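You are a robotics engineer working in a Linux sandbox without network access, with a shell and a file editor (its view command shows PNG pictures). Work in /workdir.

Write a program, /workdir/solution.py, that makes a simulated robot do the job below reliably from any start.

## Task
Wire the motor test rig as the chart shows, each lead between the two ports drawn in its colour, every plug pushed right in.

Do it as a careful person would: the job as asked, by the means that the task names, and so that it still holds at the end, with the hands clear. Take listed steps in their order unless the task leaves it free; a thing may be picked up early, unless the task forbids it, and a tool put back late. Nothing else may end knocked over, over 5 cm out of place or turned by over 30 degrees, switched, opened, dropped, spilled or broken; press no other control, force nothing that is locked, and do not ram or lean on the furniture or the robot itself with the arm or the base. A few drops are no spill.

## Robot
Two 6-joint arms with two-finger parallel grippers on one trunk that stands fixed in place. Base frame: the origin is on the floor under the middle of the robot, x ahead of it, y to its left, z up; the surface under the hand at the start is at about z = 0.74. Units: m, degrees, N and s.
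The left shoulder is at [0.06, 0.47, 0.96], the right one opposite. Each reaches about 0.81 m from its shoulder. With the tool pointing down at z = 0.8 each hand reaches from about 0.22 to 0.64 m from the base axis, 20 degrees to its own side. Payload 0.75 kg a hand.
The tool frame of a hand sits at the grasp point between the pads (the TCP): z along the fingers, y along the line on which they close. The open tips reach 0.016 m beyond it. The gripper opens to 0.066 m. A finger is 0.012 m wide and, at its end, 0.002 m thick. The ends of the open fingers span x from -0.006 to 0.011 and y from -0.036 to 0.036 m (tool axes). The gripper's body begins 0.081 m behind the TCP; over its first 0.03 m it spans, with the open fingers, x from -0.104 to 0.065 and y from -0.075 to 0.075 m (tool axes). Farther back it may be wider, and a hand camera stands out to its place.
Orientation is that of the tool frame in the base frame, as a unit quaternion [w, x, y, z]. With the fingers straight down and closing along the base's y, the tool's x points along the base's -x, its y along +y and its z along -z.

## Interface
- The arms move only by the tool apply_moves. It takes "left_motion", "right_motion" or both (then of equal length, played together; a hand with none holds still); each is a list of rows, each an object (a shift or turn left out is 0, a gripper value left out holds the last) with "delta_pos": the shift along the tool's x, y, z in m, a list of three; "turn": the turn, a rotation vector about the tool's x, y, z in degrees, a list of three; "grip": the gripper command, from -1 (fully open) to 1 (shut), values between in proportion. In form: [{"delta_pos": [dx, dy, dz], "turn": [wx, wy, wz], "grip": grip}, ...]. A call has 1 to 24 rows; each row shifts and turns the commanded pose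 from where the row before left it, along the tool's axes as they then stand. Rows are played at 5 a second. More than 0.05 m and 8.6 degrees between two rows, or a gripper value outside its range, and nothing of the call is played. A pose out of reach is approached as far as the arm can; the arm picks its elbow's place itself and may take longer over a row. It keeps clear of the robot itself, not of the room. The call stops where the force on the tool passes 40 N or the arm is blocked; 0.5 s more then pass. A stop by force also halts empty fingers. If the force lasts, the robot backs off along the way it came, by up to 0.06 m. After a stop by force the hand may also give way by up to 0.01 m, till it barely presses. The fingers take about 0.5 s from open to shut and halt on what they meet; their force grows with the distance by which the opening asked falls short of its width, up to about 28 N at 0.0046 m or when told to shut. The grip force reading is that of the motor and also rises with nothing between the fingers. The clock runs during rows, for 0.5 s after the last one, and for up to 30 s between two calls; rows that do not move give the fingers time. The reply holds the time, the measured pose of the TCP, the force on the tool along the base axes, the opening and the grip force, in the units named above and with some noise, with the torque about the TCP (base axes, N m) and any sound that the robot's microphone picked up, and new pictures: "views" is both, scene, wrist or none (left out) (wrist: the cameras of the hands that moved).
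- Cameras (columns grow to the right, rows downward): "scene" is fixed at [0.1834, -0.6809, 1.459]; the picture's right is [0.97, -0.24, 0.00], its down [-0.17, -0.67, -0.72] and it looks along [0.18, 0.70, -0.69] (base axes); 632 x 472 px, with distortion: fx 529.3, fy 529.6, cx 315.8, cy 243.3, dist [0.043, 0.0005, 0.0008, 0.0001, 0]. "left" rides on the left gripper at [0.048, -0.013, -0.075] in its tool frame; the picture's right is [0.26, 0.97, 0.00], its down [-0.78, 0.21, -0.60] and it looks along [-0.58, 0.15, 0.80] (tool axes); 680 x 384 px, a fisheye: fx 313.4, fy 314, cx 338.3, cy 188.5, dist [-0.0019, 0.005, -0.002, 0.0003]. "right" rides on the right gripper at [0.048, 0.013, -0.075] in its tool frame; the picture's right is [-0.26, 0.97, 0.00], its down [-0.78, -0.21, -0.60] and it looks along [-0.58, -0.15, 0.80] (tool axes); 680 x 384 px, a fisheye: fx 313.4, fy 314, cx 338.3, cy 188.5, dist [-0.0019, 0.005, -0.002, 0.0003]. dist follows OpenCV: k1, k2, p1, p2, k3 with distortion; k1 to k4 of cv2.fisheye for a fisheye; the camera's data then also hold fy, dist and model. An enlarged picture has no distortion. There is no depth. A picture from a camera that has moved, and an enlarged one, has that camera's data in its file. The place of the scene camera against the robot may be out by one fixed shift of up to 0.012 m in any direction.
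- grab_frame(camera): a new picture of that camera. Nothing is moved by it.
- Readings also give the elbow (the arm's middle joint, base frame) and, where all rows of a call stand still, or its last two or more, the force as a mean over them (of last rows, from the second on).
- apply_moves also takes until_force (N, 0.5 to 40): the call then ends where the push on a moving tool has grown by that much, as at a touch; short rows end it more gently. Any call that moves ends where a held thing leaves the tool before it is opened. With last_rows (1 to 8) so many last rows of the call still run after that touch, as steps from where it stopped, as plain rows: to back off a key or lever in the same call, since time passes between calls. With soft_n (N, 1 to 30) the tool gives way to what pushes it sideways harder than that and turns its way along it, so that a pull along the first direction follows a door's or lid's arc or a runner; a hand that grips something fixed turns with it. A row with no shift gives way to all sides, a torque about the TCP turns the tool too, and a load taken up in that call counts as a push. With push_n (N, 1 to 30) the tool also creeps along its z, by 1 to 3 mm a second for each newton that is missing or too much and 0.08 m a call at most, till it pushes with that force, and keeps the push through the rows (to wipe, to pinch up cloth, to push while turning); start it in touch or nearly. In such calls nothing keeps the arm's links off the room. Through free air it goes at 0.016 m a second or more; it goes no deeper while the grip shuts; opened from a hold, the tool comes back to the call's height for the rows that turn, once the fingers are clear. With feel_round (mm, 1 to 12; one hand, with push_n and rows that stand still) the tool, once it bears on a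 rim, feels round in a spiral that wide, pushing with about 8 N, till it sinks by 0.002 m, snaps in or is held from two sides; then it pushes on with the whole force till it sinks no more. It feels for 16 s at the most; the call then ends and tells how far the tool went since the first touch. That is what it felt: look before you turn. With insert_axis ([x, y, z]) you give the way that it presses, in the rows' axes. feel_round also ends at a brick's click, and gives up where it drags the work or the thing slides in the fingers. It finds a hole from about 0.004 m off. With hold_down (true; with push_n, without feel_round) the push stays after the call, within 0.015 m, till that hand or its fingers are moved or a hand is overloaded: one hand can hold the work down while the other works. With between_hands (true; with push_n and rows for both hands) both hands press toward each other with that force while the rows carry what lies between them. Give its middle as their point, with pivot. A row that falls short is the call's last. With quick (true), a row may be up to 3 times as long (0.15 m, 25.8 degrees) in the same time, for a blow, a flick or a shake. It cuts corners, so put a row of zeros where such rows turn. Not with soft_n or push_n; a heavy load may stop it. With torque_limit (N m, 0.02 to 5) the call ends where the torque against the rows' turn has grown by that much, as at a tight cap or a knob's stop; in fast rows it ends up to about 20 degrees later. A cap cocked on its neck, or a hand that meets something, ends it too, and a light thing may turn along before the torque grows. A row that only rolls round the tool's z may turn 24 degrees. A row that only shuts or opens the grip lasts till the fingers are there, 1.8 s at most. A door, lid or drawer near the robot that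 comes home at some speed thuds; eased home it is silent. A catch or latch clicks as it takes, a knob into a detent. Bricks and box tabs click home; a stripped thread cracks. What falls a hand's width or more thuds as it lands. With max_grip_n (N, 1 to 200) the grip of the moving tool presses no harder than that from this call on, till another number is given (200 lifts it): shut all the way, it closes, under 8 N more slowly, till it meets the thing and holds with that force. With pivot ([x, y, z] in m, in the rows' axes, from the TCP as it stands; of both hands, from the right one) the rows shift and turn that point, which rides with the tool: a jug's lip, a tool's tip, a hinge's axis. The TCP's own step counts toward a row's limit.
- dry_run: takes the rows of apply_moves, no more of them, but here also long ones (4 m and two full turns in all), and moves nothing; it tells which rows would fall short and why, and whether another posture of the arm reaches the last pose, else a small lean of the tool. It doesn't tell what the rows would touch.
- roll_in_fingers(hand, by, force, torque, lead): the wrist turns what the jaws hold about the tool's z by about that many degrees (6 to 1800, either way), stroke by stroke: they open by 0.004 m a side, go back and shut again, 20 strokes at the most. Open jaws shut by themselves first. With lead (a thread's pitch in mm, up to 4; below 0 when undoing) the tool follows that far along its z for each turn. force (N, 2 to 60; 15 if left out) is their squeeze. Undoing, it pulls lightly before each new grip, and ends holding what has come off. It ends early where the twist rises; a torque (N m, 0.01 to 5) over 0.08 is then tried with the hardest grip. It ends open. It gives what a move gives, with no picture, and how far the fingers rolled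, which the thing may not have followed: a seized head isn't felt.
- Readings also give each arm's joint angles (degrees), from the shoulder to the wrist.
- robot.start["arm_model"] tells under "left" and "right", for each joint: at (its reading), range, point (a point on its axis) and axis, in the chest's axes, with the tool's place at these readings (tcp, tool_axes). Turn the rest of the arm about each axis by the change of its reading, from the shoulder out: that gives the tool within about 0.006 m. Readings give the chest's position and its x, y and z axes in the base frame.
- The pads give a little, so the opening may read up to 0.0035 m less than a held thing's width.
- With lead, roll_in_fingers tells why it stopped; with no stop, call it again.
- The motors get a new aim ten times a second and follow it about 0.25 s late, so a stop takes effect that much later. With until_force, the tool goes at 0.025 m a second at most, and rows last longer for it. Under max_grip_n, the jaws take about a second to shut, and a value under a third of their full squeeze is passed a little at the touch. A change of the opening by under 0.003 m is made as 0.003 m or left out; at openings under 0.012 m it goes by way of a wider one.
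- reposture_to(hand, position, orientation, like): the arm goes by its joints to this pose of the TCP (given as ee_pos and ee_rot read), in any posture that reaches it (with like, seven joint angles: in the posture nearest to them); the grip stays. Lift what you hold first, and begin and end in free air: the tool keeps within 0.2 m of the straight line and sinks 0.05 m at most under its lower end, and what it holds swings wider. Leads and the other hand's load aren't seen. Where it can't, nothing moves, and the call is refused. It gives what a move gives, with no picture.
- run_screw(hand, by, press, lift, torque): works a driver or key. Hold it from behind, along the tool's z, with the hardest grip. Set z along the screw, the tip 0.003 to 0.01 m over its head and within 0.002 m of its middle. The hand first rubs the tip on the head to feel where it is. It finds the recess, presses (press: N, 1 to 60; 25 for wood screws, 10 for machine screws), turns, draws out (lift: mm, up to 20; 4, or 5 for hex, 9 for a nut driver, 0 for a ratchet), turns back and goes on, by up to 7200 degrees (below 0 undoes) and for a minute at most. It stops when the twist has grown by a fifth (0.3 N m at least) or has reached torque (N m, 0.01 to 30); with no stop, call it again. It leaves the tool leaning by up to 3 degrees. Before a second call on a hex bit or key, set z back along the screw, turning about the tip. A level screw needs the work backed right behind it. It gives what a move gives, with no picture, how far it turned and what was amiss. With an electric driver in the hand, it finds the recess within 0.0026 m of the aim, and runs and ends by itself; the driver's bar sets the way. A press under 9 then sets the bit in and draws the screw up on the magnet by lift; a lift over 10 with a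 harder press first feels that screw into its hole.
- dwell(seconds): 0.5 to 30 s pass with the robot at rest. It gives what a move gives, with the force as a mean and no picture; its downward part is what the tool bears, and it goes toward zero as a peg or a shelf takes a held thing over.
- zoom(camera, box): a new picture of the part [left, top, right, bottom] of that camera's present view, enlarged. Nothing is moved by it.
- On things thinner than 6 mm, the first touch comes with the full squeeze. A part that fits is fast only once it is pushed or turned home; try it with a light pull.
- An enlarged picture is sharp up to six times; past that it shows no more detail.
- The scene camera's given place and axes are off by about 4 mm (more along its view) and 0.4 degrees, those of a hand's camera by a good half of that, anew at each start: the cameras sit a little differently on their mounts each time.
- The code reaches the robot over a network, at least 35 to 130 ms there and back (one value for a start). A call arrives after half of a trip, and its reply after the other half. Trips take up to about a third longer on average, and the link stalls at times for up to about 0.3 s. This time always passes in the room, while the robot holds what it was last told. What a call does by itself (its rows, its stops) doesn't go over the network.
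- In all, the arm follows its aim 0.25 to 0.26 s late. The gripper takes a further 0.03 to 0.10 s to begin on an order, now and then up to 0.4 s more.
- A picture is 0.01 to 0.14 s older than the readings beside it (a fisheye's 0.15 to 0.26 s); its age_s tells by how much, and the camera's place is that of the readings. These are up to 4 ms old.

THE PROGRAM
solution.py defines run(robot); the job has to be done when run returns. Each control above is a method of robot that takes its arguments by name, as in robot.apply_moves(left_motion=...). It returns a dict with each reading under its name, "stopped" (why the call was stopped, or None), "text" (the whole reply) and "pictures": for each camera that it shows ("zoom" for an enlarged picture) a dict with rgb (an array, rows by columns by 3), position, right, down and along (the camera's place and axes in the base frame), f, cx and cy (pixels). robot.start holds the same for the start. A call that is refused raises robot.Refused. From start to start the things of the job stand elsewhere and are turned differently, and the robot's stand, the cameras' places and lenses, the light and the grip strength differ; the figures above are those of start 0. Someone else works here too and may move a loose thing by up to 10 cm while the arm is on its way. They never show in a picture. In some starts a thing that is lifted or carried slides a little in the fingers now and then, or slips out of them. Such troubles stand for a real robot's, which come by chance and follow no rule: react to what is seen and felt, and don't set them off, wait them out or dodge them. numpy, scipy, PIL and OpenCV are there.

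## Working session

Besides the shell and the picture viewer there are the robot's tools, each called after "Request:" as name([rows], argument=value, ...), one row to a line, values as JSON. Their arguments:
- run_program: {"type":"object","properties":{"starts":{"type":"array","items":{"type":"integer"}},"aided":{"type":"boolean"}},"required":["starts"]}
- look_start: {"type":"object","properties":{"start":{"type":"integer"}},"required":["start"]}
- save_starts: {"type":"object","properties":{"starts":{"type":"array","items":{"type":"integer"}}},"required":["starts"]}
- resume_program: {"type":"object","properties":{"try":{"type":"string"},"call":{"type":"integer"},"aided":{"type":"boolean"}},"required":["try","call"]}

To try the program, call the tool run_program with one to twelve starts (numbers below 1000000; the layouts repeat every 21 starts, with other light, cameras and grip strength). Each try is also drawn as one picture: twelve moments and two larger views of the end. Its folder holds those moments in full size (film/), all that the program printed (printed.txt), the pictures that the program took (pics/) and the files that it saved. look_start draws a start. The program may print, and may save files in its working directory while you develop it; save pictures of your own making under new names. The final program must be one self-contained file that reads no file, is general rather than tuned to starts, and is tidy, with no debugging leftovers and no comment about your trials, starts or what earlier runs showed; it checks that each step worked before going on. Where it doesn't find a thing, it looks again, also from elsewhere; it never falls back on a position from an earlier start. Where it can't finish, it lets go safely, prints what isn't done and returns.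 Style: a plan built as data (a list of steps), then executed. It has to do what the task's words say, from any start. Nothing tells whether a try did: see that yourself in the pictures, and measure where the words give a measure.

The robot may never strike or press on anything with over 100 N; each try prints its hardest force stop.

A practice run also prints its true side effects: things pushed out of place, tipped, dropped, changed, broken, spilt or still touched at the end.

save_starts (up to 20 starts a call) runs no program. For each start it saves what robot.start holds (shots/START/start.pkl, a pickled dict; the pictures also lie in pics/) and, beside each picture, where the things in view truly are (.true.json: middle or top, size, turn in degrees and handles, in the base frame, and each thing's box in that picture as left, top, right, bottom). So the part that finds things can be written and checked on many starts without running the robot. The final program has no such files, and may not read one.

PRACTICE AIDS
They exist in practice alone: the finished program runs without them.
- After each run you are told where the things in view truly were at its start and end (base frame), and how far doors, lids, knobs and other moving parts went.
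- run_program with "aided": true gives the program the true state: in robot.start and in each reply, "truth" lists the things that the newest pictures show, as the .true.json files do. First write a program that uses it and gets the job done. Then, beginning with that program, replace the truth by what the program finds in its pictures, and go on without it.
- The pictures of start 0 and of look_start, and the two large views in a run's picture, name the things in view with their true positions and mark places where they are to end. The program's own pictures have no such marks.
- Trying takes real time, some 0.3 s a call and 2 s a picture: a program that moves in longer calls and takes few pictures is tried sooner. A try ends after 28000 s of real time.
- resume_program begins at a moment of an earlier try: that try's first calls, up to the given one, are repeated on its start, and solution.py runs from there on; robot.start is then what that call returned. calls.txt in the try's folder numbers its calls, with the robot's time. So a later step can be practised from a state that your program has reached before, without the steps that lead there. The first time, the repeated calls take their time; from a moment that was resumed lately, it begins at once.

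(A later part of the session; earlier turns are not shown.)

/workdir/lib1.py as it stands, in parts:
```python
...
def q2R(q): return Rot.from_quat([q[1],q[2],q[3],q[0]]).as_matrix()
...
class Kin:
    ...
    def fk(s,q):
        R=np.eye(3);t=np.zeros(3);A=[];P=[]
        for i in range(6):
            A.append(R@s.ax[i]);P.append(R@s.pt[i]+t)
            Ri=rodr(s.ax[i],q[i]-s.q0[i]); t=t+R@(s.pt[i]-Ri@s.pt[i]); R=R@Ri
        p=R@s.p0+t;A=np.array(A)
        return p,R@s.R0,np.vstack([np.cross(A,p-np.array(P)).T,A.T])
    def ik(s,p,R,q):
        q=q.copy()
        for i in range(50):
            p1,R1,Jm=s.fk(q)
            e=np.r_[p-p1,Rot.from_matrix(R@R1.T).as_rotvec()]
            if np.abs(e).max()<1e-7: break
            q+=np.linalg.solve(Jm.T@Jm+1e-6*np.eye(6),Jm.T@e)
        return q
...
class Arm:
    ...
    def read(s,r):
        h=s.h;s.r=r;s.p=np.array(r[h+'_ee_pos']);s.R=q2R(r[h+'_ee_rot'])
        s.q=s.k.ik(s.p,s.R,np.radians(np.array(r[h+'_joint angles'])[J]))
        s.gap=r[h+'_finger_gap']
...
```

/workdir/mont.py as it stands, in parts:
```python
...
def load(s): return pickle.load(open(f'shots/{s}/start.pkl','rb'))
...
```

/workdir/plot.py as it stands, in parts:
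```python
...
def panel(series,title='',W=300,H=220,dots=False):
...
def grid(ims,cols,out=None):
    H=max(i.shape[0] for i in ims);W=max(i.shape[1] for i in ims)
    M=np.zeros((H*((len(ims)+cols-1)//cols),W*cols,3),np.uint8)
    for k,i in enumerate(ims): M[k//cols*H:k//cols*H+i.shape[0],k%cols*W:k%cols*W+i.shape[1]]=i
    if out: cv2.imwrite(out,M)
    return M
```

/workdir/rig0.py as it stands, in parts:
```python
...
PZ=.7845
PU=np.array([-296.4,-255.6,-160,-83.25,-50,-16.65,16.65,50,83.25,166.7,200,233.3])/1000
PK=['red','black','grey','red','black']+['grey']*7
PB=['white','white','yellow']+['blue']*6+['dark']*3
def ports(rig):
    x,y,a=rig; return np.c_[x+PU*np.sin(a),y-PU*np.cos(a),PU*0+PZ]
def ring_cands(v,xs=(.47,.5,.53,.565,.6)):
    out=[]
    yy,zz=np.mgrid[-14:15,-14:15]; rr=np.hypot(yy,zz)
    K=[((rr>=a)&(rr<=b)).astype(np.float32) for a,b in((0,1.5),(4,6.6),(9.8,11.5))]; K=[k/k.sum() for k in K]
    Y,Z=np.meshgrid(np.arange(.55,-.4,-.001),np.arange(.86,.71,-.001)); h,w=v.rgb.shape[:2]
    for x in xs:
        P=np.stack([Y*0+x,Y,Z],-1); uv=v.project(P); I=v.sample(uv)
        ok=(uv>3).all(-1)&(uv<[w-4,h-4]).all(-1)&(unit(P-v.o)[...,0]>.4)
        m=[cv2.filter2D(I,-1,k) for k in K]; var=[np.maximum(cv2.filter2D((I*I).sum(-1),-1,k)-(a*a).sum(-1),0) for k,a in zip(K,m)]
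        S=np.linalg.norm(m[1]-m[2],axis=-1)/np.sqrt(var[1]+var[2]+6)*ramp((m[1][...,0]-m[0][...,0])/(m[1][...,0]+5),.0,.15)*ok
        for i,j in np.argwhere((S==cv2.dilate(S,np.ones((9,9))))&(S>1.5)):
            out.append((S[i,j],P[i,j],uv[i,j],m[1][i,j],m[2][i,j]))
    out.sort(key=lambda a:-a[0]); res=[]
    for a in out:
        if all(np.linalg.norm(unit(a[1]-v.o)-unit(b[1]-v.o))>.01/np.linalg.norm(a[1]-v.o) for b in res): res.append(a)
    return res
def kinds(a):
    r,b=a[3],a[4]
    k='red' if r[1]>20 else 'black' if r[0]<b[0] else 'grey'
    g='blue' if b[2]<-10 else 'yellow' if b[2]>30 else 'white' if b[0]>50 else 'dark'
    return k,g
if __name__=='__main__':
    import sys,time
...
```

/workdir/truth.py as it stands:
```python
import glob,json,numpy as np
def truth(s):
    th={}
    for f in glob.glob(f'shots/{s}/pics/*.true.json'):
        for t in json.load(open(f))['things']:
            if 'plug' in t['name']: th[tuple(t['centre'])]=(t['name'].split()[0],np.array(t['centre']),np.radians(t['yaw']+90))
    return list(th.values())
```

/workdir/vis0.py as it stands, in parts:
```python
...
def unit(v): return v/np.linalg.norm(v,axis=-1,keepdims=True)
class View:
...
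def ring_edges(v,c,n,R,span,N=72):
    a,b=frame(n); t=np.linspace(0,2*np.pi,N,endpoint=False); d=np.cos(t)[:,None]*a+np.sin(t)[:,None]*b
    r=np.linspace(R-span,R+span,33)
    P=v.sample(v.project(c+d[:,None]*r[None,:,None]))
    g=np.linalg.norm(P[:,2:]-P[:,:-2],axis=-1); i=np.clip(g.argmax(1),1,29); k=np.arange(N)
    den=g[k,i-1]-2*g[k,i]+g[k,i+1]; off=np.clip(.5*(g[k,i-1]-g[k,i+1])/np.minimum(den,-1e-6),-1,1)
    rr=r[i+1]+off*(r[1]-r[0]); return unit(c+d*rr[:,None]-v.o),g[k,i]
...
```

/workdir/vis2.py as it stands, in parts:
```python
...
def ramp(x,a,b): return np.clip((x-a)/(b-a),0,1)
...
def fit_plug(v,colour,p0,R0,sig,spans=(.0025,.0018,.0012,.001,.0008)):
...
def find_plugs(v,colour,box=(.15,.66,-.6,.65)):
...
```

View /workdir/v/a.png

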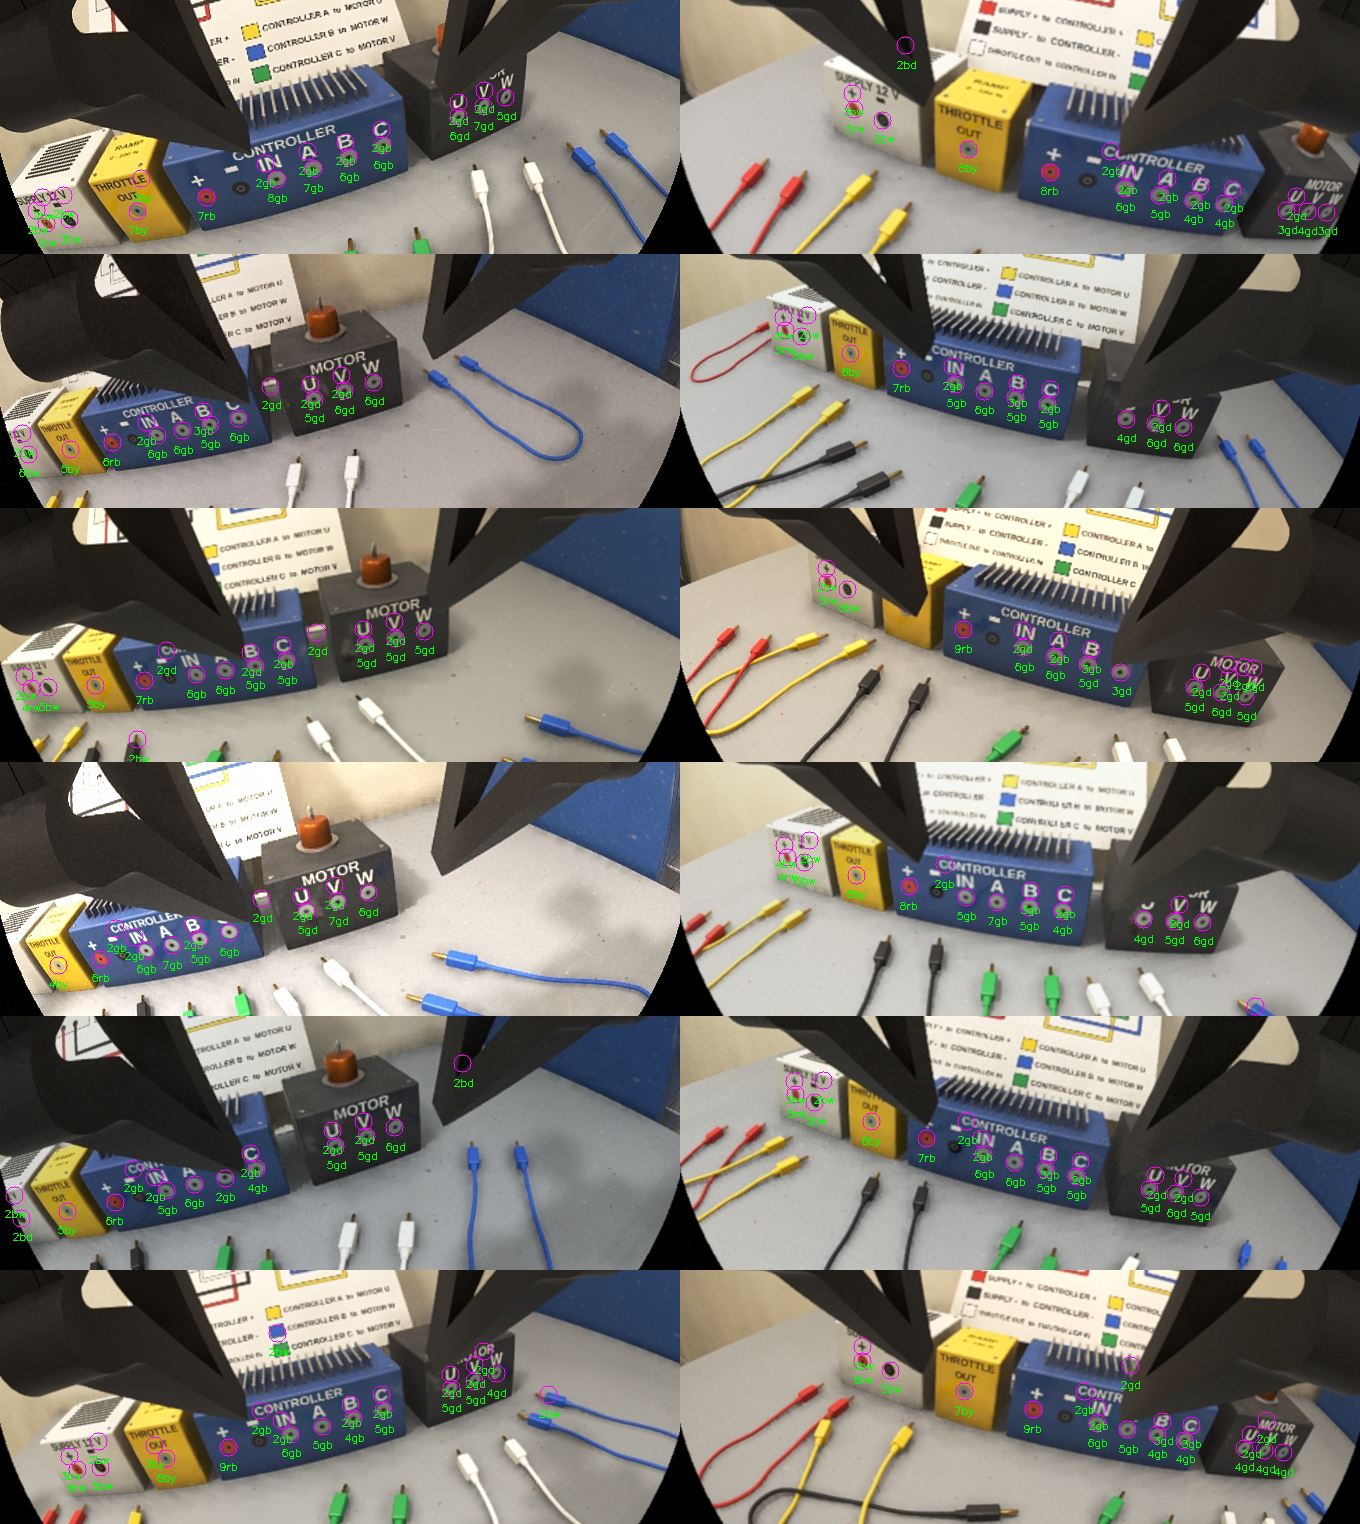

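```bash
cd /workdir; cat >> rig0.py <<'EOF'
def match_row(v,C):
    C=[c for c in C if c[0]>2.8][:16]
    if len(C)<3: return {}
    D=unit(np.array([c[1] for c in C])-v.o); kind=[kinds(c) for c in C]
    W=np.array([[min(c[0],5)*(k[1]==PB[i])*((k[0]=='red')==(PK[i]=='red')) for i in range(12)] for c,k in zip(C,kind)])
    pairs=np.argwhere(W>0); best=(0,{})
    for a,i in pairs:
        for b,j in pairs:
            if j<=i or a==b or D[a]@D[b]>.999: continue
            n=unit(np.cross(D[a],D[b]))
            for yaw in np.radians(np.arange(-12,13,2)):
                e=np.array([np.sin(yaw),-np.cos(yaw),0]); e=e-n*(e@n)
                if e@e<.97: continue
                t=np.linalg.lstsq(np.c_[-D[a],D[b]],unit(e)*(PU[j]-PU[i]),rcond=None)[0]
                P=v.o+D[a]*t[0]+(PU-PU[i])[:,None]*unit(e)
                if t.min()<0 or not .44<P[5,0]<.62 or abs(P[5,2]-PZ)>.05: continue
                miss=np.linalg.norm(np.cross((P-v.o)[None],D[:,None]),axis=-1); S=W*ramp(miss,.005,.001)
                if S.max(0).sum()>best[0]: best=(S.max(0).sum(),{k:P[k] for k in range(12) if S[:,k].max()>0},P)
    return best
def fit_disc(v,c,n):
    px=np.linalg.norm(c-v.o)/v.f[0]
    for span in (.003,.0018,.0012):
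        D,g=ring_edges(v,c,n,RING,max(span,1.8*px),48)
        def res(x):
            P=v.o+D*(((x-v.o)@n)/(D@n))[:,None]
            return (np.linalg.norm(P-x,axis=1)-RING)*1000
        c=least_squares(res,c,loss='cauchy',f_scale=.2,x_scale=.001,max_nfev=15).x
    return c,res(c)
EOF
python3 - <<'EOF'
import re
s=open('/workdir/rig0.py').read()
i=s.index("if __name__"); j=s.index("def match_row")
s=s[:i]+s[j:]
s=s.replace("*ramp((m[1][...,0]-m[0][...,0])/(m[1][...,0]+5),.0,.15)*ok","*np.maximum(ramp((m[1][...,0]-m[0][...,0])/(m[1][...,0]+5),.0,.15),m[1][...,0]<m[2][...,0]-5)*ok")
open('/workdir/rig0.py','w').write(s)
EOF
cat > t.py <<'EOF'
from rig0 import *
from truth import truth
from multiprocessing import Pool
cv2.setNumThreads(1)
def job(s):
    st,D=pickle.load(open(f'runs/007_start{s}/data.pkl','rb')); out=[]
    for i in range(4,len(D)):
        tag,cam,p,r=D[i]
        if cam=='zoom': continue
        v=View(p); m=match_row(v,ring_cands(v)); rings={}
        if m and m[0]>9:
            e=unit(m[2][-1]-m[2][0]); n=unit(np.cross([0,0,-1.],e))
            for k,P in m[1].items():
                c,res=fit_disc(v,P,n)
                if np.median(np.abs(res))<.2 and (np.abs(res)<.5).mean()>.85: rings[k]=c
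        plugs=[]
        for col in('red','yellow','blue','black','white'):
            T=[t for t in truth(s) if t[0]==col]
            for sc,pp,R,info in find_plugs(v,col):
                if sc<.6: continue
                ds=[np.linalg.norm(pp-t[1]) for t in T]; t=T[int(np.argmin(ds))]
                ax=np.array([np.cos(t[2]),np.sin(t[2]),0])
                if min(ds)<.035 and R[:,0]@ax>.95:
                    p2,R2,inf=fit_plug(v,col,pp,R,[.004,.004,.005,.1,.1,.15])
                    plugs.append((col,t[1]-ax*(.007 if col=='white' else .008),ax,p2,R2,sc,np.median(np.abs(inf[1]))))
        out.append((i,tag,cam,v.o,v.R,{k:r[k] for k in r if k.startswith(cam)},rings,plugs))
        print(s,i,tag,sorted(rings),len(plugs),flush=True)
    return out
if __name__=='__main__':
    S=(0,1,3,11,15,16)
    with Pool(2) as P: R=P.map(job,S)
    pickle.dump(dict(zip(S,R)),open('feat.pkl','wb'))
EOF
time OMP_NUM_THREADS=1 python3 t.py > t.out; grep '^0 ' t.out
```

```text
0 4 highright [] 3
0 6 highright [] 9
0 8 rigright [6] 2
0 11 rigright [11] 3
0 14 nearright [6, 7, 9, 10, 11] 4
0 16 nearright [7, 8] 4
0 18 nearright [3, 4, 5, 6] 3
0 20 lowright [5, 6, 7, 8, 10, 11] 2
0 21 lowright [7, 9, 10] 2
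0 22 lowright [] 3
0 23 lowright [] 1
0 24 lowright [10, 11] 2
0 25 highleft [] 6
0 27 highleft [] 9
0 29 rigleft [5, 6] 4
0 32 rigleft [] 1
0 35 nearleft [0, 1] 3
0 37 nearleft [] 4
0 39 nearleft [4, 5, 6] 4
0 41 lowleft [0, 1, 3] 4
0 42 lowleft [] 2
0 43 lowleft [] 3
0 44 lowleft [] 1
0 45 lowleft [0, 1] 6
real	5m31.318s
user	10m42.187s
sys	0m10.400s
```

```bash
cd /workdir; python3 - <<'EOF'
s=open('/workdir/rig0.py').read()
i=s.index("def match_row"); j=s.index("def fit_disc")
s=s[:i]+'''def match_row(v,C):
    C=[c for c in C if c[0]>2.8][:18]
    if len(C)<3: return None
    D=unit(np.array([c[1] for c in C])-v.o); kind=[kinds(c) for c in C]
    W=np.array([[min(c[0],5)*(k[1]==PB[i])*((k[0]=='red')==(PK[i]=='red')) for i in range(12)] for c,k in zip(C,kind)])
    pairs=np.argwhere(W>0)
    H=np.array([(a,i,b,j,w) for a,i in pairs for b,j in pairs if j>i and D[a]@D[b]<.999 for w in range(-12,13,2)]).reshape(-1,5)
    if not len(H): return None
    a,i,b,j,w=H.T; w=np.radians(w); n=unit(np.cross(D[a],D[b])); e=np.c_[np.sin(w),-np.cos(w),0*w]
    tilt=(e*n).sum(1); e=unit(e-n*tilt[:,None])
    t=(np.cross(D[b],e)*n).sum(1)*(PU[j]-PU[i])/(np.cross(D[a],D[b])*n).sum(1)
    P=v.o+(D[a]*t[:,None])[:,None]+(PU-PU[i][:,None])[...,None]*e[:,None]
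    P=P[(np.abs(tilt)<.17)&(t>0)&(P[:,5,0]>.44)&(P[:,5,0]<.62)&(np.abs(P[:,5,2]-PZ)<.05)]
    if not len(P): return None
    Q=P-v.o; miss=np.sqrt(np.maximum((Q*Q).sum(-1,keepdims=True)-(Q@D.T)**2,0)); S=(W.T*ramp(miss,.005,.001)).max(2); k=S.sum(1).argmax()
    return S[k].sum(),{i:P[k,i] for i in range(12) if S[k,i]>0},P[k]
'''+s[j:]
open('/workdir/rig0.py','w').write(s)
EOF
cat > t.py <<'EOF'
from rig0 import *
from multiprocessing import Pool
cv2.setNumThreads(1)
F=pickle.load(open('feat.pkl','rb'))
def job(s):
    st,D=pickle.load(open(f'runs/007_start{s}/data.pkl','rb')); out=[]
    for f in F[s]:
        i=f[0]; tag,cam,p,r=D[i]
        v=View(p); m=match_row(v,ring_cands(v)); rings={}; q=[]
        if m and m[0]>9:
            e=unit(m[2][-1]-m[2][0]); n=unit(np.cross([0,0,-1.],e))
            for k,P in m[1].items():
                c,res=fit_disc(v,P,n); px=np.linalg.norm(c-v.o)/v.f[0]*1000/abs(unit(c-v.o)@n); q.append(round(float(np.percentile(np.abs(res),80)/px),2))
                if q[-1]<.6: rings[k]=c
        out.append(f[:6]+(rings,f[7]))
        print(s,i,tag,sorted(rings),q,flush=True)
    return out
if __name__=='__main__':
    S=(0,1,3,11,15,16)
    with Pool(2) as P: R=P.map(job,S)
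    pickle.dump(dict(zip(S,R)),open('feat2.pkl','wb'))
EOF
time OMP_NUM_THREADS=1 python3 t.py > t.out; grep '^0 ' t.out
```

```text
0 4 highright [] []
0 6 highright [6, 9, 10] [0.32, 0.44, 0.29]
0 8 rigright [0, 1, 2, 3, 4, 5, 6, 7, 8, 9, 10, 11] [0.37, 0.29, 0.34, 0.34, 0.44, 0.46, 0.36, 0.32, 0.35, 0.29, 0.35, 0.37]
0 11 rigright [4, 5, 6, 7, 8, 9, 10, 11] [0.34, 0.32, 0.34, 0.29, 0.34, 0.35, 0.33, 0.3]
0 14 nearright [5, 6, 7, 9, 10, 11] [0.26, 0.3, 0.36, 0.38, 0.37, 0.3]
0 16 nearright [3, 7, 8] [0.33, 0.31, 0.3]
0 18 nearright [3, 4, 5, 6, 9, 11] [0.43, 0.34, 0.38, 0.39, 0.57, 0.63, 0.48]
0 20 lowright [4, 5, 6, 7, 8, 10, 11] [0.35, 0.43, 0.35, 0.42, 0.33, 0.25, 0.25]
0 21 lowright [7, 9, 10] [0.31, 0.25, 0.36]
0 22 lowright [] []
0 23 lowright [] []
0 24 lowright [5, 6, 7, 8, 10, 11] [0.37, 0.33, 0.4, 0.38, 0.8, 0.21, 0.32]
0 25 highleft [] []
0 27 highleft [1, 2, 3] [0.36, 0.35, 0.43]
0 29 rigleft [0, 1, 2, 3, 4, 5, 6, 7, 8, 9, 10, 11] [0.43, 0.39, 0.48, 0.37, 0.38, 0.26, 0.3, 0.51, 0.39, 0.38, 0.46, 0.37]
0 32 rigleft [0, 1, 2, 3, 4, 5, 6] [0.4, 0.39, 0.37, 0.45, 0.44, 0.52, 0.38]
0 35 nearleft [0, 1, 3, 4] [0.36, 0.3, 0.35, 0.42]
0 37 nearleft [] []
0 39 nearleft [0, 1, 4, 5, 6] [0.4, 0.38, 0.45, 0.33, 0.37]
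0 41 lowleft [0, 1, 3, 4, 5, 6] [0.39, 0.39, 0.35, 0.55, 0.42, 0.41]
0 42 lowleft [] [0.75, 1.98]
0 43 lowleft [] []
0 44 lowleft [] []
0 45 lowleft [0, 1, 3, 4] [0.36, 0.38, 0.44, 0.55]
real	0m39.423s
user	1m15.812s
sys	0m1.976s
```

```bash
cd /workdir; cat > ba.py <<'EOF'
from rig0 import *
from lib1 import Kin,q2R,J
import sys
F=pickle.load(open('feat2.pkl','rb'))
def prep(s):
    st=pickle.load(open(f'shots/{s}/start.pkl','rb')); K={h:Kin(st,h) for h in('left','right')}; out=[]
    for i,tag,h,o,R,r,rings,plugs in F[s]:
        p=np.array(r[h+'_ee_pos']);T=q2R(r[h+'_ee_rot']); q=K[h].ik(p,T,np.radians(np.array(r[h+'_joint angles'])[J]))
        Jm=K[h].fk(q)[2]
        obs=[('r',k,R.T@(c-o)) for k,c in rings.items()]+[('p',pl[1],R.T@(pl[3]-o)) for pl in plugs if pl[5]>.8 and pl[0]!='white' and np.linalg.norm(pl[3]-o)<.3]
        out.append(dict(i=i,h=h,q=q,oc=T.T@(o-p),Rc=T.T@R,obs=obs,p=p,T=T,J=Jm,o=o,R=R))
    return K,out
def solve(s,model,verbose=False):
    K,P=prep(s)
    def cam(x,f):
        b=x[27+(f['h']=='left')*24:][:24]
        dq=b[:6]*('j' in model)
        if 's' in model:
            pw=f['p']-f['T'][:,2]*.15
            tq=-(f['J'][:3].T+np.cross(f['J'][3:].T,pw-f['p']))[:,2]
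            dq=dq+b[12:18]*tq/np.array([.3,.3,.3,.03,.03,.03])
        p,T,_=K[f['h']].fk(f['q']+dq)
        if 't' in model: p=p+T@b[6:9]; T=T@Rot.from_rotvec(b[9:12]).as_matrix()
        if 'b' in model: B=Rot.from_rotvec(b[21:24]).as_matrix(); p=B@(p-K[f['h']].pt[1])+K[f['h']].pt[1]+b[18:21];T=B@T
        return p+T@f['oc'],T@f['Rc']
    def res(x,full=False):
        PP=ports(x[:3]+[.52,.06,0]); PP[:,1]-=x[3:15]; PP[:,0]+=x[15:27]; out=[];info=[]
        for f in P:
            o,R=cam(x,f)
            for k,a,c in f['obs']:
                X=PP[a] if k=='r' else a; w=R.T@(X-o); d=np.linalg.norm(c)
                e=np.cross(w,unit(c)); out+=list(e/(.0007 if k=='r' else .0012))+[(np.linalg.norm(w)-d)/(.05*d)]; info.append((f['i'],k,R@(c/d*np.linalg.norm(w)-w)*1000))
        if full: return info
        sig=np.r_[1,1,1,[.002]*12,[.002]*12,np.tile(np.r_[[.05]*6,[.01]*3,[.07]*3,[.03]*6,[.005]*3,[.02]*3],2)]
        return np.r_[out,x/sig]
    x=np.zeros(75)
    x=least_squares(res,x,loss='soft_l1',x_scale=.01,max_nfev=15).x
    I=res(x,True); er=np.array([np.linalg.norm(a[2]) for a in I if a[1]=='r']); ep=np.array([np.linalg.norm(a[2]) for a in I if a[1]=='p'])
    print(s,model,'ring',np.percentile(er,[50,90]).round(2),'plug',np.percentile(ep,[50,90]).round(2),'rig',(x[:3]+[.52,.06,0])*[1,1,57.3])
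    if verbose:
        print(' du',(x[3:15]*1000).round(1),'dx',(x[15:27]*1000).round(1))
        for b in(x[27:51],x[51:75]): print(' j',np.degrees(b[:6]).round(1),'t',(b[6:9]*1000).round(1),np.degrees(b[9:12]).round(1),'s',np.degrees(b[12:18]).round(1),'b',(b[18:21]*1000).round(1),np.degrees(b[21:]).round(1))
    return x,I
if __name__=='__main__':
    for s in map(int,sys.argv[2:]):
        for m in sys.argv[1].split(','): solve(s,m,True)
EOF
export OMP_NUM_THREADS=1; (python3 ba.py t,j,jt,jts 0 > o1 &  python3 ba.py t,j,jt,jts 3 > o2; wait); cat o1 o2
```

```text
Traceback (most recent call last):
  File "/workdir/ba.py", line 46, in <module>
    for m in sys.argv[1].split(','): solve(s,m,True)
                                     ~~~~~^^^^^^^^^^
  File "/workdir/ba.py", line 14, in solve
    K,P=prep(s)
        ~~~~^^^
  File "/workdir/ba.py", line 8, in prep
    p=np.array(r[h+'_ee_pos']);T=q2R(r[h+'_ee_rot']); q=K[h].ik(p,T,np.radians(np.array(r[h+'_joint angles'])[J]))
               ~^^^^^^^^^^^^^
KeyError: 'right_ee_pos'
Traceback (most recent call last):
  File "/workdir/ba.py", line 46, in <module>
    for m in sys.argv[1].split(','): solve(s,m,True)
                                     ~~~~~^^^^^^^^^^
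  File "/workdir/ba.py", line 14, in solve
    K,P=prep(s)
        ~~~~^^^
  File "/workdir/ba.py", line 8, in prep
    p=np.array(r[h+'_ee_pos']);T=q2R(r[h+'_ee_rot']); q=K[h].ik(p,T,np.radians(np.array(r[h+'_joint angles'])[J]))
               ~^^^^^^^^^^^^^
KeyError: 'right_ee_pos'
```

```bash
cd /workdir; python3 - <<'EOF'
import pickle
st,D=pickle.load(open('runs/007_start0/data.pkl','rb'))
print(D[8][3]); print({k:v for k,v in D[8][2].items() if k!='rgb'}); print({k:v for k,v in D[9][2].items() if k!='rgb'})
s=open('/workdir/ba.py').read()
s=s.replace("""        p=np.array(r[h+'_ee_pos']);T=q2R(r[h+'_ee_rot']); q=K[h].ik(p,T,np.radians(np.array(r[h+'_joint angles'])[J]))
""","""        v0=View(st['pictures'][h]); T0=q2R(st[h+'_ee_rot']); T=R@v0.R.T@T0; p=o-T@T0.T@(v0.o-st[h+'_ee_pos'])
        q=np.radians(np.array(st[h+'_joint angles'])[J]); p0=np.array(st[h+'_ee_pos']); rv=Rot.from_matrix(T@T0.T).as_rotvec()
        for t in np.linspace(.1,1,10): q=K[h].ik(p0+(p-p0)*t,Rot.from_rotvec(rv*t).as_matrix()@T0,q)
""").replace("st=pickle.load(open(f'shots/{s}/start.pkl','rb'))","st=pickle.load(open(f'runs/007_start{s}/data.pkl','rb'))[0]")
open('/workdir/ba.py','w').write(s)
EOF
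export OMP_NUM_THREADS=1; (python3 ba.py t,j,jt,jts 0 > o1 &  python3 ba.py t,j,jt,jts 3 > o2; wait); cat o1 o2
```

```text
{'stopped': None, 'text': 'taken', 'taken': ''}
{'position': array([ 0.2673, -0.0385,  0.9608]), 'right': array([0.2143, 0.9672, 0.1366]), 'down': array([ 0.2984, -0.198 ,  0.9336]), 'along': array([ 0.93  , -0.1593, -0.331 ]), 'f': 313.4, 'cx': 338.3, 'cy': 188.5, 'fy': 314.0, 'dist': array([-0.0019,  0.005 , -0.002 ,  0.0003]), 'model': 'fisheye', 'age_s': 0.242}
{'position': array([ 0.2673, -0.0385,  0.9608]), 'right': array([0.2143, 0.9672, 0.1365]), 'down': array([ 0.2984, -0.1979,  0.9336]), 'along': array([ 0.93  , -0.1593, -0.331 ]), 'f': 526.3, 'cx': 599.5, 'cy': 543.4, 'age_s': 0.235}
0 t ring [ 2.61 12.54] plug [ 3.37 10.14] rig [ 0.487  -0.0308 -0.5715]
 du [ 1.3  0.7  0.2  0.9  0.5  0.4  0.3 -0.5 -1.  -0.2 -1.3 -1.7] dx [ 1.1  1.1  1.3 -1.4 -2.2 -1.8 -1.5 -0.9 -0.1  0.7  1.2  1.6]
 j [-0.  0.  0. -0. -0.  0.] t [-2.6 -3.6  2.8] [0.3 2.9 5.1] s [ 0.  0. -0. -0. -0. -0.] b [-0. -0. -0.] [-0. -0.  0.]
 j [ 0. -0. -0.  0. -0. -0.] t [-0.7  7.1  3.6] [-1.5  0.6 -2. ] s [0. 0. 0. 0. 0. 0.] b [0. 0. 0.] [0. 0. 0.]
0 j ring [0.74 1.48] plug [0.74 1.66] rig [ 0.4845 -0.0242  0.1338]
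 du [6.7 6.7 6.3 4.9 4.5 4.1 2.7 3.2 2.9 2.  1.4 0.9] dx [-1.4 -1.2 -1.4 -1.2 -1.  -0.8 -0.5 -0.6 -0.9 -1.9 -1.6 -1.7]
 j [-0.9  0.1 -0.5  3.2  0.2  2. ] t [-0.  0. -0.] [ 0. -0.  0.] s [ 0.  0. -0.  0. -0. -0.] b [-0. -0. -0.] [0. 0. 0.]
 j [-1.3 -0.2  0.1  2.1  1.1  0.2] t [0. 0. 0.] [0. 0. 0.] s [0. 0. 0. 0. 0. 0.] b [0. 0. 0.] [0. 0. 0.]
0 jt ring [0.42 1.19] plug [0.42 1.6 ] rig [ 0.4834 -0.0285  0.1304]
 du [ 2.7  2.2  5.   0.1 -0.1 -0.5 -0.9 -1.  -1.2 -2.5 -2.8 -3.2] dx [ 0.4  0.4  1.2 -0.1 -0.3 -0.1 -0.3 -0.1 -0.  -0.5 -0.5 -0.3]
 j [-1.  -0.3 -0.5  3.2  0.6  0.5] t [3.5 0.7 2.9] [-0.3 -0.2  1. ] s [ 0.  0. -0. -0.  0.  0.] b [0. 0. 0.] [-0.  0.  0.]
 j [-1.3 -0.1 -0.1  2.1  1.2 -0. ] t [0.2 0.6 0. ] [ 0.2 -0.1  0. ] s [0. 0. 0. 0. 0. 0.] b [0. 0. 0.] [0. 0. 0.]
0 jts ring [0.68 1.38] plug [1.03 1.45] rig [ 0.4834 -0.0256  0.0816]
 du [ 6.1  5.1  5.4  3.5  1.7  2.2  2.   2.1  1.6  0.5  0.1 -0.8] dx [-0.1 -0.1 -0.3 -0.6 -0.1 -0.8 -0.6 -0.5 -0.4  0.  -0.1  0.1]
 j [-0.9 -0.5 -0.4  2.9  0.5  0.8] t [ 3.4 -0.2  4.8] [-0.3 -0.2  0.8] s [ 0.  -0.  -0.   0.4  0.3 -0. ] b [-0.  0.  0.] [-0. -0.  0.]
 j [-1.1 -0.3  0.1  2.   0.7  0.1] t [-1.3  0.1  0.1] [-0.  -0.1 -0.1] s [-0.  -0.   0.4 -0.   0.1 -0. ] b [0. 0. 0.] [0. 0. 0.]
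3 t ring [ 1.13 31.59] plug [3.09 5.5 ] rig [ 0.5343  0.0693 -0.1672]
 du [ 0.8  0.4  2.2  0.3  0.7  0.8  0.5 -0.2 -0.7 -1.9 -2.2 -1.7] dx [  1.1   0.9 -20.3  -0.2   0.   -0.5  -0.2  -0.    0.2   0.1   0.4   0.2]
 j [ 0. -0. -0.  0. -0.  0.] t [ 5.3 -1.  -3.4] [-0.4 -0.4 -1.5] s [-0. -0. -0. -0.  0. -0.] b [ 0. -0. -0.] [-0.  0. -0.]
 j [ 0. -0. -0.  0.  0. -0.] t [-1.8  3.1  3.5] [-1.7  0.3 -3.2] s [0. 0. 0. 0. 0. 0.] b [0. 0. 0.] [0. 0. 0.]
3 j ring [ 0.55 30.1 ] plug [1.33 2.63] rig [ 0.532   0.0712 -0.3792]
 du [ 1.7  1.3  3.   0.6  0.8  0.6  0.3 -0.2 -1.  -3.  -3.6 -4.4] dx [ 0.5  0.4 -3.6  0.1  0.2  0.2  0.2  0.1  0.   0.1  0.2 -0.2]
 j [ 0.2 -0.5  1.   0.2 -1.1 -1.1] t [ 0.  0. -0.] [0. 0. 0.] s [-0. -0. -0.  0.  0. -0.] b [ 0.  0. -0.] [ 0. -0.  0.]
 j [-0.8  0.4 -0.8  1.2  1.7  1.4] t [0. 0. 0.] [0. 0. 0.] s [0. 0. 0. 0. 0. 0.] b [0. 0. 0.] [0. 0. 0.]
3 jt ring [ 0.41 31.09] plug [0.68 1.39] rig [ 0.5327  0.0708 -0.2089]
 du [ 2.   1.5  2.9  0.5  0.7  0.3  0.2 -0.2 -0.7 -2.5 -2.9 -3.4] dx [ 0.5  0.4 -3.1  0.   0.2  0.2  0.2  0.  -0.   0.1  0.2 -0.1]
 j [ 0.2 -0.2  0.6  0.2 -0.8 -0.4] t [ 1.9 -1.  -1.7] [-0.1 -0.4 -0.8] s [-0.  0. -0. -0. -0. -0.] b [-0. -0. -0.] [ 0. -0. -0.]
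 j [-0.9  0.3 -0.6  1.4  1.7  0.5] t [-1.3 -1.4 -0.5] [ 0.3 -0.1 -0.9] s [0. 0. 0. 0. 0. 0.] b [0. 0. 0.] [0. 0. 0.]
3 jts ring [ 0.34 30.05] plug [0.87 1.73] rig [ 0.5326  0.0722 -0.1898]
 du [ 2.8  2.   3.   0.5  0.6  0.3  0.1 -0.4 -1.  -2.6 -3.  -3.5] dx [ 0.5  0.5 -3.5  0.1  0.2  0.2  0.1  0.1  0.1  0.   0.1 -0.2]
 j [ 0.2 -1.   2.2  0.3 -1.  -0.4] t [ 1.2  0.6 -1.9] [ 0.4  0.1 -0.8] s [-0.   0.5 -1.7 -0.3 -0.9 -0. ] b [-0.  0. -0.] [-0. -0. -0.]
 j [-0.8  1.3 -2.1  1.3  1.9  0.5] t [-1.2  0.4 -0.9] [ 0.7 -0.6 -1.1] s [ 0.  -0.5  1.5  0.1  0.5  0. ] b [0. 0. 0.] [0. 0. 0.]
```

```bash
cd /workdir; cat > ba2.py <<'EOF'
from ba import *
def skew(a): return np.array([[0,-a[2],a[1]],[a[2],0,-a[0]],[-a[1],a[0],0]])
def solve(S,sag=0,noise=.1):
    data=[prep(s) for s in S]
    # params: shared 24 + pz + sag 6 ; per start 3+2*12 ; per picture 6
    sig=[.004]*24+[.003]+[sag+1e-9]*6; idx=[]
    for K,P in data:
        a=len(sig); sig+=[1,1,1]+([.04]*6+[.003]*3+[.01]*3)*2
        P[:]=[f for f in P if f['obs']]
        for f in P: f['n']=len(sig); f['a']=a; sig+=[np.radians(noise)]*6
    sig=np.array(sig); x=np.zeros(len(sig))
    for it in range(14):
        H=np.diag(1/sig**2); g=-x/sig**2; E=[]
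        for K,P in data:
            for f in P:
                a=f['a']; b=a+3+12*(f['h']=='left'); n=f['n']; rig=x[a:a+3]+[.52,.06,0]
                pw=f['p']-f['T'][:,2]*.15; tq=-(f['J'][:3].T+np.cross(f['J'][3:].T,pw-f['p']))[:,2]/np.array([.3,.3,.3,.03,.03,.03])
                p,T,Jm=K[f['h']].fk(f['q']+x[b:b+6]+x[n:n+6]+x[25:31]*tq)
                o=p+T@(f['oc']+x[b+6:b+9]); R=T@Rot.from_rotvec(x[b+9:b+12]).as_matrix()@f['Rc']
                for k,i,c in f['obs']:
                    A=np.zeros((3,len(x)))
                    if k=='r':
                        e=np.array([np.sin(rig[2]),-np.cos(rig[2]),0]); m=np.array([np.cos(rig[2]),np.sin(rig[2]),0]); u=PU[i]+x[i]
                        X=np.array([rig[0],rig[1],PZ+x[24]])+e*u+m*x[12+i]
                        A[0,a]=A[1,a+1]=A[2,24]=1;A[:,a+2]=m*u;A[:,i]=e;A[:,12+i]=m
                    else: X=i
                    A[:,b:b+6]=A[:,n:n+6]=-(Jm[:3]-skew(X-p)@Jm[3:]); A[:,25:31]=A[:,b:b+6]*tq; A[:,b+6:b+9]=-T; A[:,b+9:b+12]=skew(X-o)@T
                    d=np.linalg.norm(c); r=unit(R@c); lat=np.hypot(.0001 if k=='r' else .0005,d*.001)
                    W=(np.eye(3)-np.outer(r,r))/lat**2+np.outer(r,r)/(.04*d)**2
                    e=o+R@c-X; chi=e@W@e; W=W/(1+chi/max(6,3000*.3**it)); nz=np.nonzero(np.abs(A).sum(0))[0]; A=A[:,nz]
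                    H[np.ix_(nz,nz)]+=A.T@W@A; g[nz]+=A.T@W@e; E.append((k=='r',chi,np.linalg.norm(np.cross(e,r))*1000,e@r/d))
        x+=np.linalg.solve(H,g)
    E=np.array(E); ok=E[:,1]<100
    print('cost',np.log(1+E[:,1]/6).sum()*6,(x**2/sig**2).sum(),'ring',np.percentile(E[E[:,0]==1,2],[50,80,90]),'plug',np.percentile(E[E[:,0]==0,2],[50,80,90]),'range bias',np.median(E[E[:,0]==1,3]),np.median(E[E[:,0]==0,3]))
    print('u',((PU+x[:12])*1000).round(1),'dx',(x[12:24]*1000).round(1),'z',PZ+x[24],'sag',np.degrees(x[25:31]))
    for s,(K,P) in zip(S,data):
        a=P[0]['a']; print(s,(x[a:a+3]+[.52,.06,0])*[1,1,57.3])
        for b in(a+3,a+15): print('   ',np.degrees(x[b:b+6]).round(1),(x[b+6:b+9]*1000).round(1),np.degrees(x[b+9:b+12]).round(1))
    print('noise',np.degrees(np.std([x[f['n']:f['n']+6] for K,P in data for f in P],0)))
solve((0,1,3,11,15,16),float(sys.argv[1]),float(sys.argv[2]))
EOF
export OMP_NUM_THREADS=1; (python3 ba2.py 0 .15 > o1 &  python3 ba2.py .03 .15 > o2; wait); cat o1 o2
```

```text
cost 1443.6559866234234 403.97682875483696 ring [0.117  0.2215 0.3027] plug [0.2645 0.4467 0.6054] range bias 0.020924527465420034 0.02325069901720435
u [-293.2 -253.2 -158.   -82.8  -49.8  -16.7   16.4   49.5   82.5  164.6  197.8  230.8] dx [-0.1 -0.   0.   0.   0.   0.1  0.1 -0.   0.  -0.  -0.  -0.1] z 0.7847570545230034 sag [ 0.  0.  0. -0. -0.  0.]
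0 [ 0.4832 -0.028   0.0559]
    [-0.9 -0.3 -0.9  3.2  0.5  1.2] [ 6.  -0.3  3.3] [-0.1 -0.   0.1]
    [-1.3 -0.3 -0.   2.3  1.3 -0.2] [0.1 1.  0.8] [ 0.3  0.  -0. ]
1 [ 0.5337  0.1221 -0.0479]
    [ 0.  -0.7  0.4  1.2 -0.3  1.6] [ 4.8 -1.  -3.1] [-0.2 -0.5  0.2]
    [ 0.3 -0.1  0.1 -0.3 -0.3 -1.1] [ 0.3  1.3 -0.2] [-0. -0.  0.]
3 [ 0.5338  0.0714 -0.0181]
    [ 0.6 -0.9  1.1 -0.1 -1.2 -1. ] [2.3 0.1 1.5] [ 0.4 -0.3 -0.1]
    [-0.8  0.  -0.3  1.3  1.6  1.7] [-1.7 -1.2  1. ] [ 0.2 -0.1 -0.1]
11 [0.5331 0.1223 0.0659]
    [-0.4 -0.4  0.5  1.1 -0.3  2.9] [-0.3  0.2 -1.4] [ 0.  -0.3  0.2]
    [-0.4  0.6 -0.6 -1.1  2.2 -3.8] [ 0.4 -3.  -1.2] [-0.1  0.2  0.3]
15 [ 0.5331  0.0717 -0.1499]
    [-1.4 -0.4 -0.2  3.7  1.3  1.5] [-0.8 -1.   3.3] [-0.3 -0.1  0.1]
    [ 1.1 -0.4  1.3 -1.6 -3.1  0.5] [ 0.8  2.1 -4.6] [-0.  -0.3 -0.1]
16 [ 0.5333 -0.0279  0.0997]
    [ 0.6 -0.  -0.1 -2.3 -0.1  2.4] [ 2.9  0.5 -1.7] [-0.1 -0.1  0.2]
    [ 0.1 -0.2  0.3  1.2 -1.1 -0.5] [1.1 1.1 0.9] [-0.1 -0.2 -0. ]
noise [0.2094 0.0538 0.0807 0.0464 0.0858 0.0533]
cost 1441.455840226898 406.7943737346832 ring [0.1164 0.2207 0.3067] plug [0.2714 0.4737 0.6215] range bias 0.02085966538175687 0.023134412287156205
u [-293.2 -253.2 -158.   -82.8  -49.8  -16.7   16.4   49.5   82.6  164.7  197.8  230.9] dx [-0.1 -0.   0.   0.   0.   0.1  0.  -0.   0.  -0.  -0.  -0.1] z 0.7847800023999377 sag [ 0.      0.1083 -0.0437 -0.035  -0.0248  0.0015]
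0 [ 0.4832 -0.028   0.0554]
    [-0.9 -0.5 -0.8  3.2  0.5  1.2] [ 6.2 -0.3  3.6] [-0.1 -0.   0.1]
    [-1.3 -0.5  0.   2.3  1.3 -0.2] [0.2 1.  0.9] [ 0.3  0.  -0. ]
1 [ 0.5337  0.1221 -0.0447]
    [ 0.  -0.9  0.4  1.3 -0.3  1.6] [ 4.8 -1.  -3.1] [-0.2 -0.5  0.2]
    [ 0.3 -0.3  0.1 -0.3 -0.3 -1.1] [0.4 1.3 0. ] [-0.1  0.   0. ]
3 [ 0.5338  0.0714 -0.02  ]
    [ 0.6 -1.1  1.2 -0.1 -1.2 -1. ] [2.3 0.2 1.7] [ 0.5 -0.3 -0.1]
    [-0.8 -0.2 -0.3  1.3  1.6  1.7] [-1.6 -1.2  1.2] [ 0.2 -0.1 -0.1]
11 [0.533  0.1224 0.0714]
    [-0.4 -0.6  0.5  1.1 -0.3  3. ] [-0.2  0.2 -1.4] [ 0.  -0.3  0.2]
    [-0.4  0.4 -0.6 -1.1  2.2 -3.8] [ 0.5 -2.9 -1. ] [-0.1  0.3  0.3]
15 [ 0.5331  0.0717 -0.15  ]
    [-1.4 -0.6 -0.1  3.8  1.2  1.5] [-0.8 -0.9  3.4] [-0.3 -0.1  0.1]
    [ 1.1 -0.6  1.3 -1.6 -3.1  0.6] [ 0.9  2.1 -4.4] [-0.  -0.3 -0.1]
16 [ 0.5333 -0.0279  0.0989]
    [ 0.6 -0.2 -0.1 -2.3 -0.1  2.4] [ 3.   0.5 -1.5] [-0.1 -0.1  0.2]
    [ 0.1 -0.4  0.3  1.1 -1.1 -0.5] [1.2 1.1 1. ] [-0.1 -0.2 -0. ]
noise [0.2099 0.0518 0.0824 0.0464 0.0864 0.0533]
```

```bash
cd /workdir; cat > t.py <<'EOF'
from lib1 import *
from plot import *
ims=[]
for run in ('006_start7','006_start12'):
    st,L=pickle.load(open(f'runs/{run}/log.pkl','rb'))
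    print(len(L),{l[0] for l in L},{l[1] for l in L})
    K={h:Kin(st,h) for h in('left','right')}
    for h in {l[1] for l in L}:
        M=[l for l in L if l[1]==h]; qc=np.degrees([l[4] for l in M]); q=np.degrees([l[5] for l in M])
        for j in range(6): ims.append(panel([(np.arange(len(q)),q[:,j]-qc[:,j])],f'{run[9:]} {h} j{j} e',W=260,H=180))
        for j in range(6): ims.append(panel([(np.arange(len(q)),q[:,j])],f'j{j} q',W=260,H=180))
grid(ims,6,'v/a.png')
print(st['arm_model']['right'])
EOF
python3 t.py
```

```text
153 {'', '[0.4, -0.3, 0.82] 1', '[0.4, -0.3, 0.82] 7', '[0.42, 0.2, 0.82] -4', '[0.42, 0.2, 0.82] -6', '[0.42, 0.2, 0.82] 4', '[0.42, -0.03, 0.82] -2', '[0.4, -0.3, 0.82] -7', '[0.42, 0.2, 0.82] -5', '[0.42, -0.03, 0.82] -9', '[0.42, -0.03, 0.82] -8', '[0.42, -0.03, 0.82] 0', '[0.42, -0.03, 0.82] -7', '[0.4, -0.3, 0.82] -1', '[0.42, 0.2, 0.82] -8', '[0.4, -0.3, 0.82] -8', '[0.4, -0.3, 0.82] -12', '[0.4, -0.3, 0.82] 9', '[0.42, -0.03, 0.82] 2', '[0.42, -0.03, 0.82] 5', '[0.42, 0.2, 0.82] -2', '[0.42, 0.2, 0.82] 7', '[0.4, -0.3, 0.82] -10', '[0.42, -0.03, 0.82] -12', '[0.42, 0.2, 0.82] -9', '[0.42, -0.03, 0.82] -1', '[0.42, 0.2, 0.82] -12', '[0.42, 0.2, 0.82] -7', '[0.42, 0.2, 0.82] 9', '[0.42, 0.2, 0.82] -10', '[0.4, -0.3, 0.82] 2', '[0.42, 0.2, 0.82] -3', '[0.42, 0.2, 0.82] 6', '[0.42, 0.2, 0.82] -1', '[0.42, -0.03, 0.82] -3', '[0.4, -0.3, 0.82] -5', '[0.42, -0.03, 0.82] -10', '[0.4, -0.3, 0.82] 6', '[0.4, -0.3, 0.82] -9', '[0.42, 0.2, 0.82] 3', '[0.42, -0.03, 0.82] -5', '[0.4, -0.3, 0.82] 3', '[0.4, -0.3, 0.82] 8', '[0.42, 0.2, 0.82] 10', '[0.42, -0.03, 0.82] 8', '[0.4, -0.3, 0.82] -6', '[0.4, -0.3, 0.82] -2', '[0.4, -0.3, 0.82] -11', '[0.42, -0.03, 0.82] 4', '[0.42, -0.03, 0.82] 6', '[0.42, 0.2, 0.82] 0', '[0.4, -0.3, 0.82] 10', '[0.42, 0.2, 0.82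] 2', '[0.42, 0.2, 0.82] -11', '[0.4, -0.3, 0.82] 4', '[0.42, -0.03, 0.82] -4', '[0.42, -0.03, 0.82] 3', '[0.4, -0.3, 0.82] 0', '[0.42, -0.03, 0.82] -6', '[0.4, -0.3, 0.82] 5', '[0.42, 0.2, 0.82] 1', '[0.42, -0.03, 0.82] 9', '[0.42, 0.2, 0.82] 5', '[0.42, 0.2, 0.82] 8', '[0.42, -0.03, 0.82] 10', '[0.42, -0.03, 0.82] 1', '[0.4, -0.3, 0.82] -4', '[0.4, -0.3, 0.82] -3', '[0.42, -0.03, 0.82] 7', '[0.42, -0.03, 0.82] -11'} {'right', 'left'}
153 {'', '[0.4, -0.3, 0.82] 1', '[0.4, -0.3, 0.82] 7', '[0.42, 0.2, 0.82] -4', '[0.42, 0.2, 0.82] -6', '[0.42, 0.2, 0.82] 4', '[0.42, -0.03, 0.82] -2', '[0.4, -0.3, 0.82] -7', '[0.42, 0.2, 0.82] -5', '[0.42, -0.03, 0.82] -9', '[0.42, -0.03, 0.82] -8', '[0.42, -0.03, 0.82] 0', '[0.42, -0.03, 0.82] -7', '[0.4, -0.3, 0.82] -1', '[0.42, 0.2, 0.82] -8', '[0.4, -0.3, 0.82] -8', '[0.4, -0.3, 0.82] -12', '[0.4, -0.3, 0.82] 9', '[0.42, -0.03, 0.82] 2', '[0.42, -0.03, 0.82] 5', '[0.42, 0.2, 0.82] -2', '[0.42, 0.2, 0.82] 7', '[0.4, -0.3, 0.82] -10', '[0.42, -0.03, 0.82] -12', '[0.42, 0.2, 0.82] -9', '[0.42, -0.03, 0.82] -1', '[0.42, 0.2, 0.82] -12', '[0.42, 0.2, 0.82] -7', '[0.42, 0.2, 0.82] 9', '[0.42, 0.2, 0.82] -10', '[0.4, -0.3, 0.82] 2', '[0.42, 0.2, 0.82] -3', '[0.42, 0.2, 0.82] 6', '[0.42, 0.2, 0.82] -1', '[0.42, -0.03, 0.82] -3', '[0.4, -0.3, 0.82] -5', '[0.42, -0.03, 0.82] -10', '[0.4, -0.3, 0.82] 6', '[0.4, -0.3, 0.82] -9', '[0.42, 0.2, 0.82] 3', '[0.42, -0.03, 0.82] -5', '[0.4, -0.3, 0.82] 3', '[0.4, -0.3, 0.82] 8', '[0.42, 0.2, 0.82] 10', '[0.42, -0.03, 0.82] 8', '[0.4, -0.3, 0.82] -6', '[0.4, -0.3, 0.82] -2', '[0.4, -0.3, 0.82] -11', '[0.42, -0.03, 0.82] 4', '[0.42, -0.03, 0.82] 6', '[0.42, 0.2, 0.82] 0', '[0.4, -0.3, 0.82] 10', '[0.42, 0.2, 0.82] 2', '[0.42, 0.2, 0.82] -11', '[0.4, -0.3, 0.82] 4', '[0.42, -0.03, 0.82] -4', '[0.42, -0.03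, 0.82] 3', '[0.4, -0.3, 0.82] 0', '[0.42, -0.03, 0.82] -6', '[0.4, -0.3, 0.82] 5', '[0.42, 0.2, 0.82] 1', '[0.42, -0.03, 0.82] 9', '[0.42, 0.2, 0.82] 5', '[0.42, 0.2, 0.82] 8', '[0.42, -0.03, 0.82] 10', '[0.42, -0.03, 0.82] 1', '[0.4, -0.3, 0.82] -4', '[0.4, -0.3, 0.82] -3', '[0.42, -0.03, 0.82] 7', '[0.42, -0.03, 0.82] -11'} {'right', 'left'}
{'at': [51.06, 13.0, 0.0, 85.43, 0.16, 82.23, 51.02], 'range': [[-175.0, 175.0], [-104.0, 70.0], [0.0, 0.0], [2.0, 178.0], [-175.0, 175.0], [-105.0, 126.0], [-175.0, 175.0]], 'point': [[0.06, -0.47, -0.0481], [0.06, -0.47, 0.0], [0.06, -0.47, 0.0], [0.1389, -0.3724, 0.2789], [0.2632, -0.2185, 0.2496], [0.3254, -0.1416, 0.2349], [0.3244, -0.1423, 0.1302]], 'axis': [[0.0, 0.0, 1.0], [-0.7778, 0.6285, 0.0], [0.0, 0.0, 0.0], [-0.7778, 0.6285, 0.0], [0.6217, 0.7694, -0.1466], [-0.7775, 0.6288, 0.0028], [-0.0094, -0.0072, -0.9999]], 'slides': [False, False, False, False, False, False, False], 'tcp': [0.3236, -0.143, 0.0352], 'tool_axes': [[-1.0, 0.0006, 0.0086], [0.0006, 1.0, -0.0072], [-0.0086, -0.0072, -0.9999]]}
```

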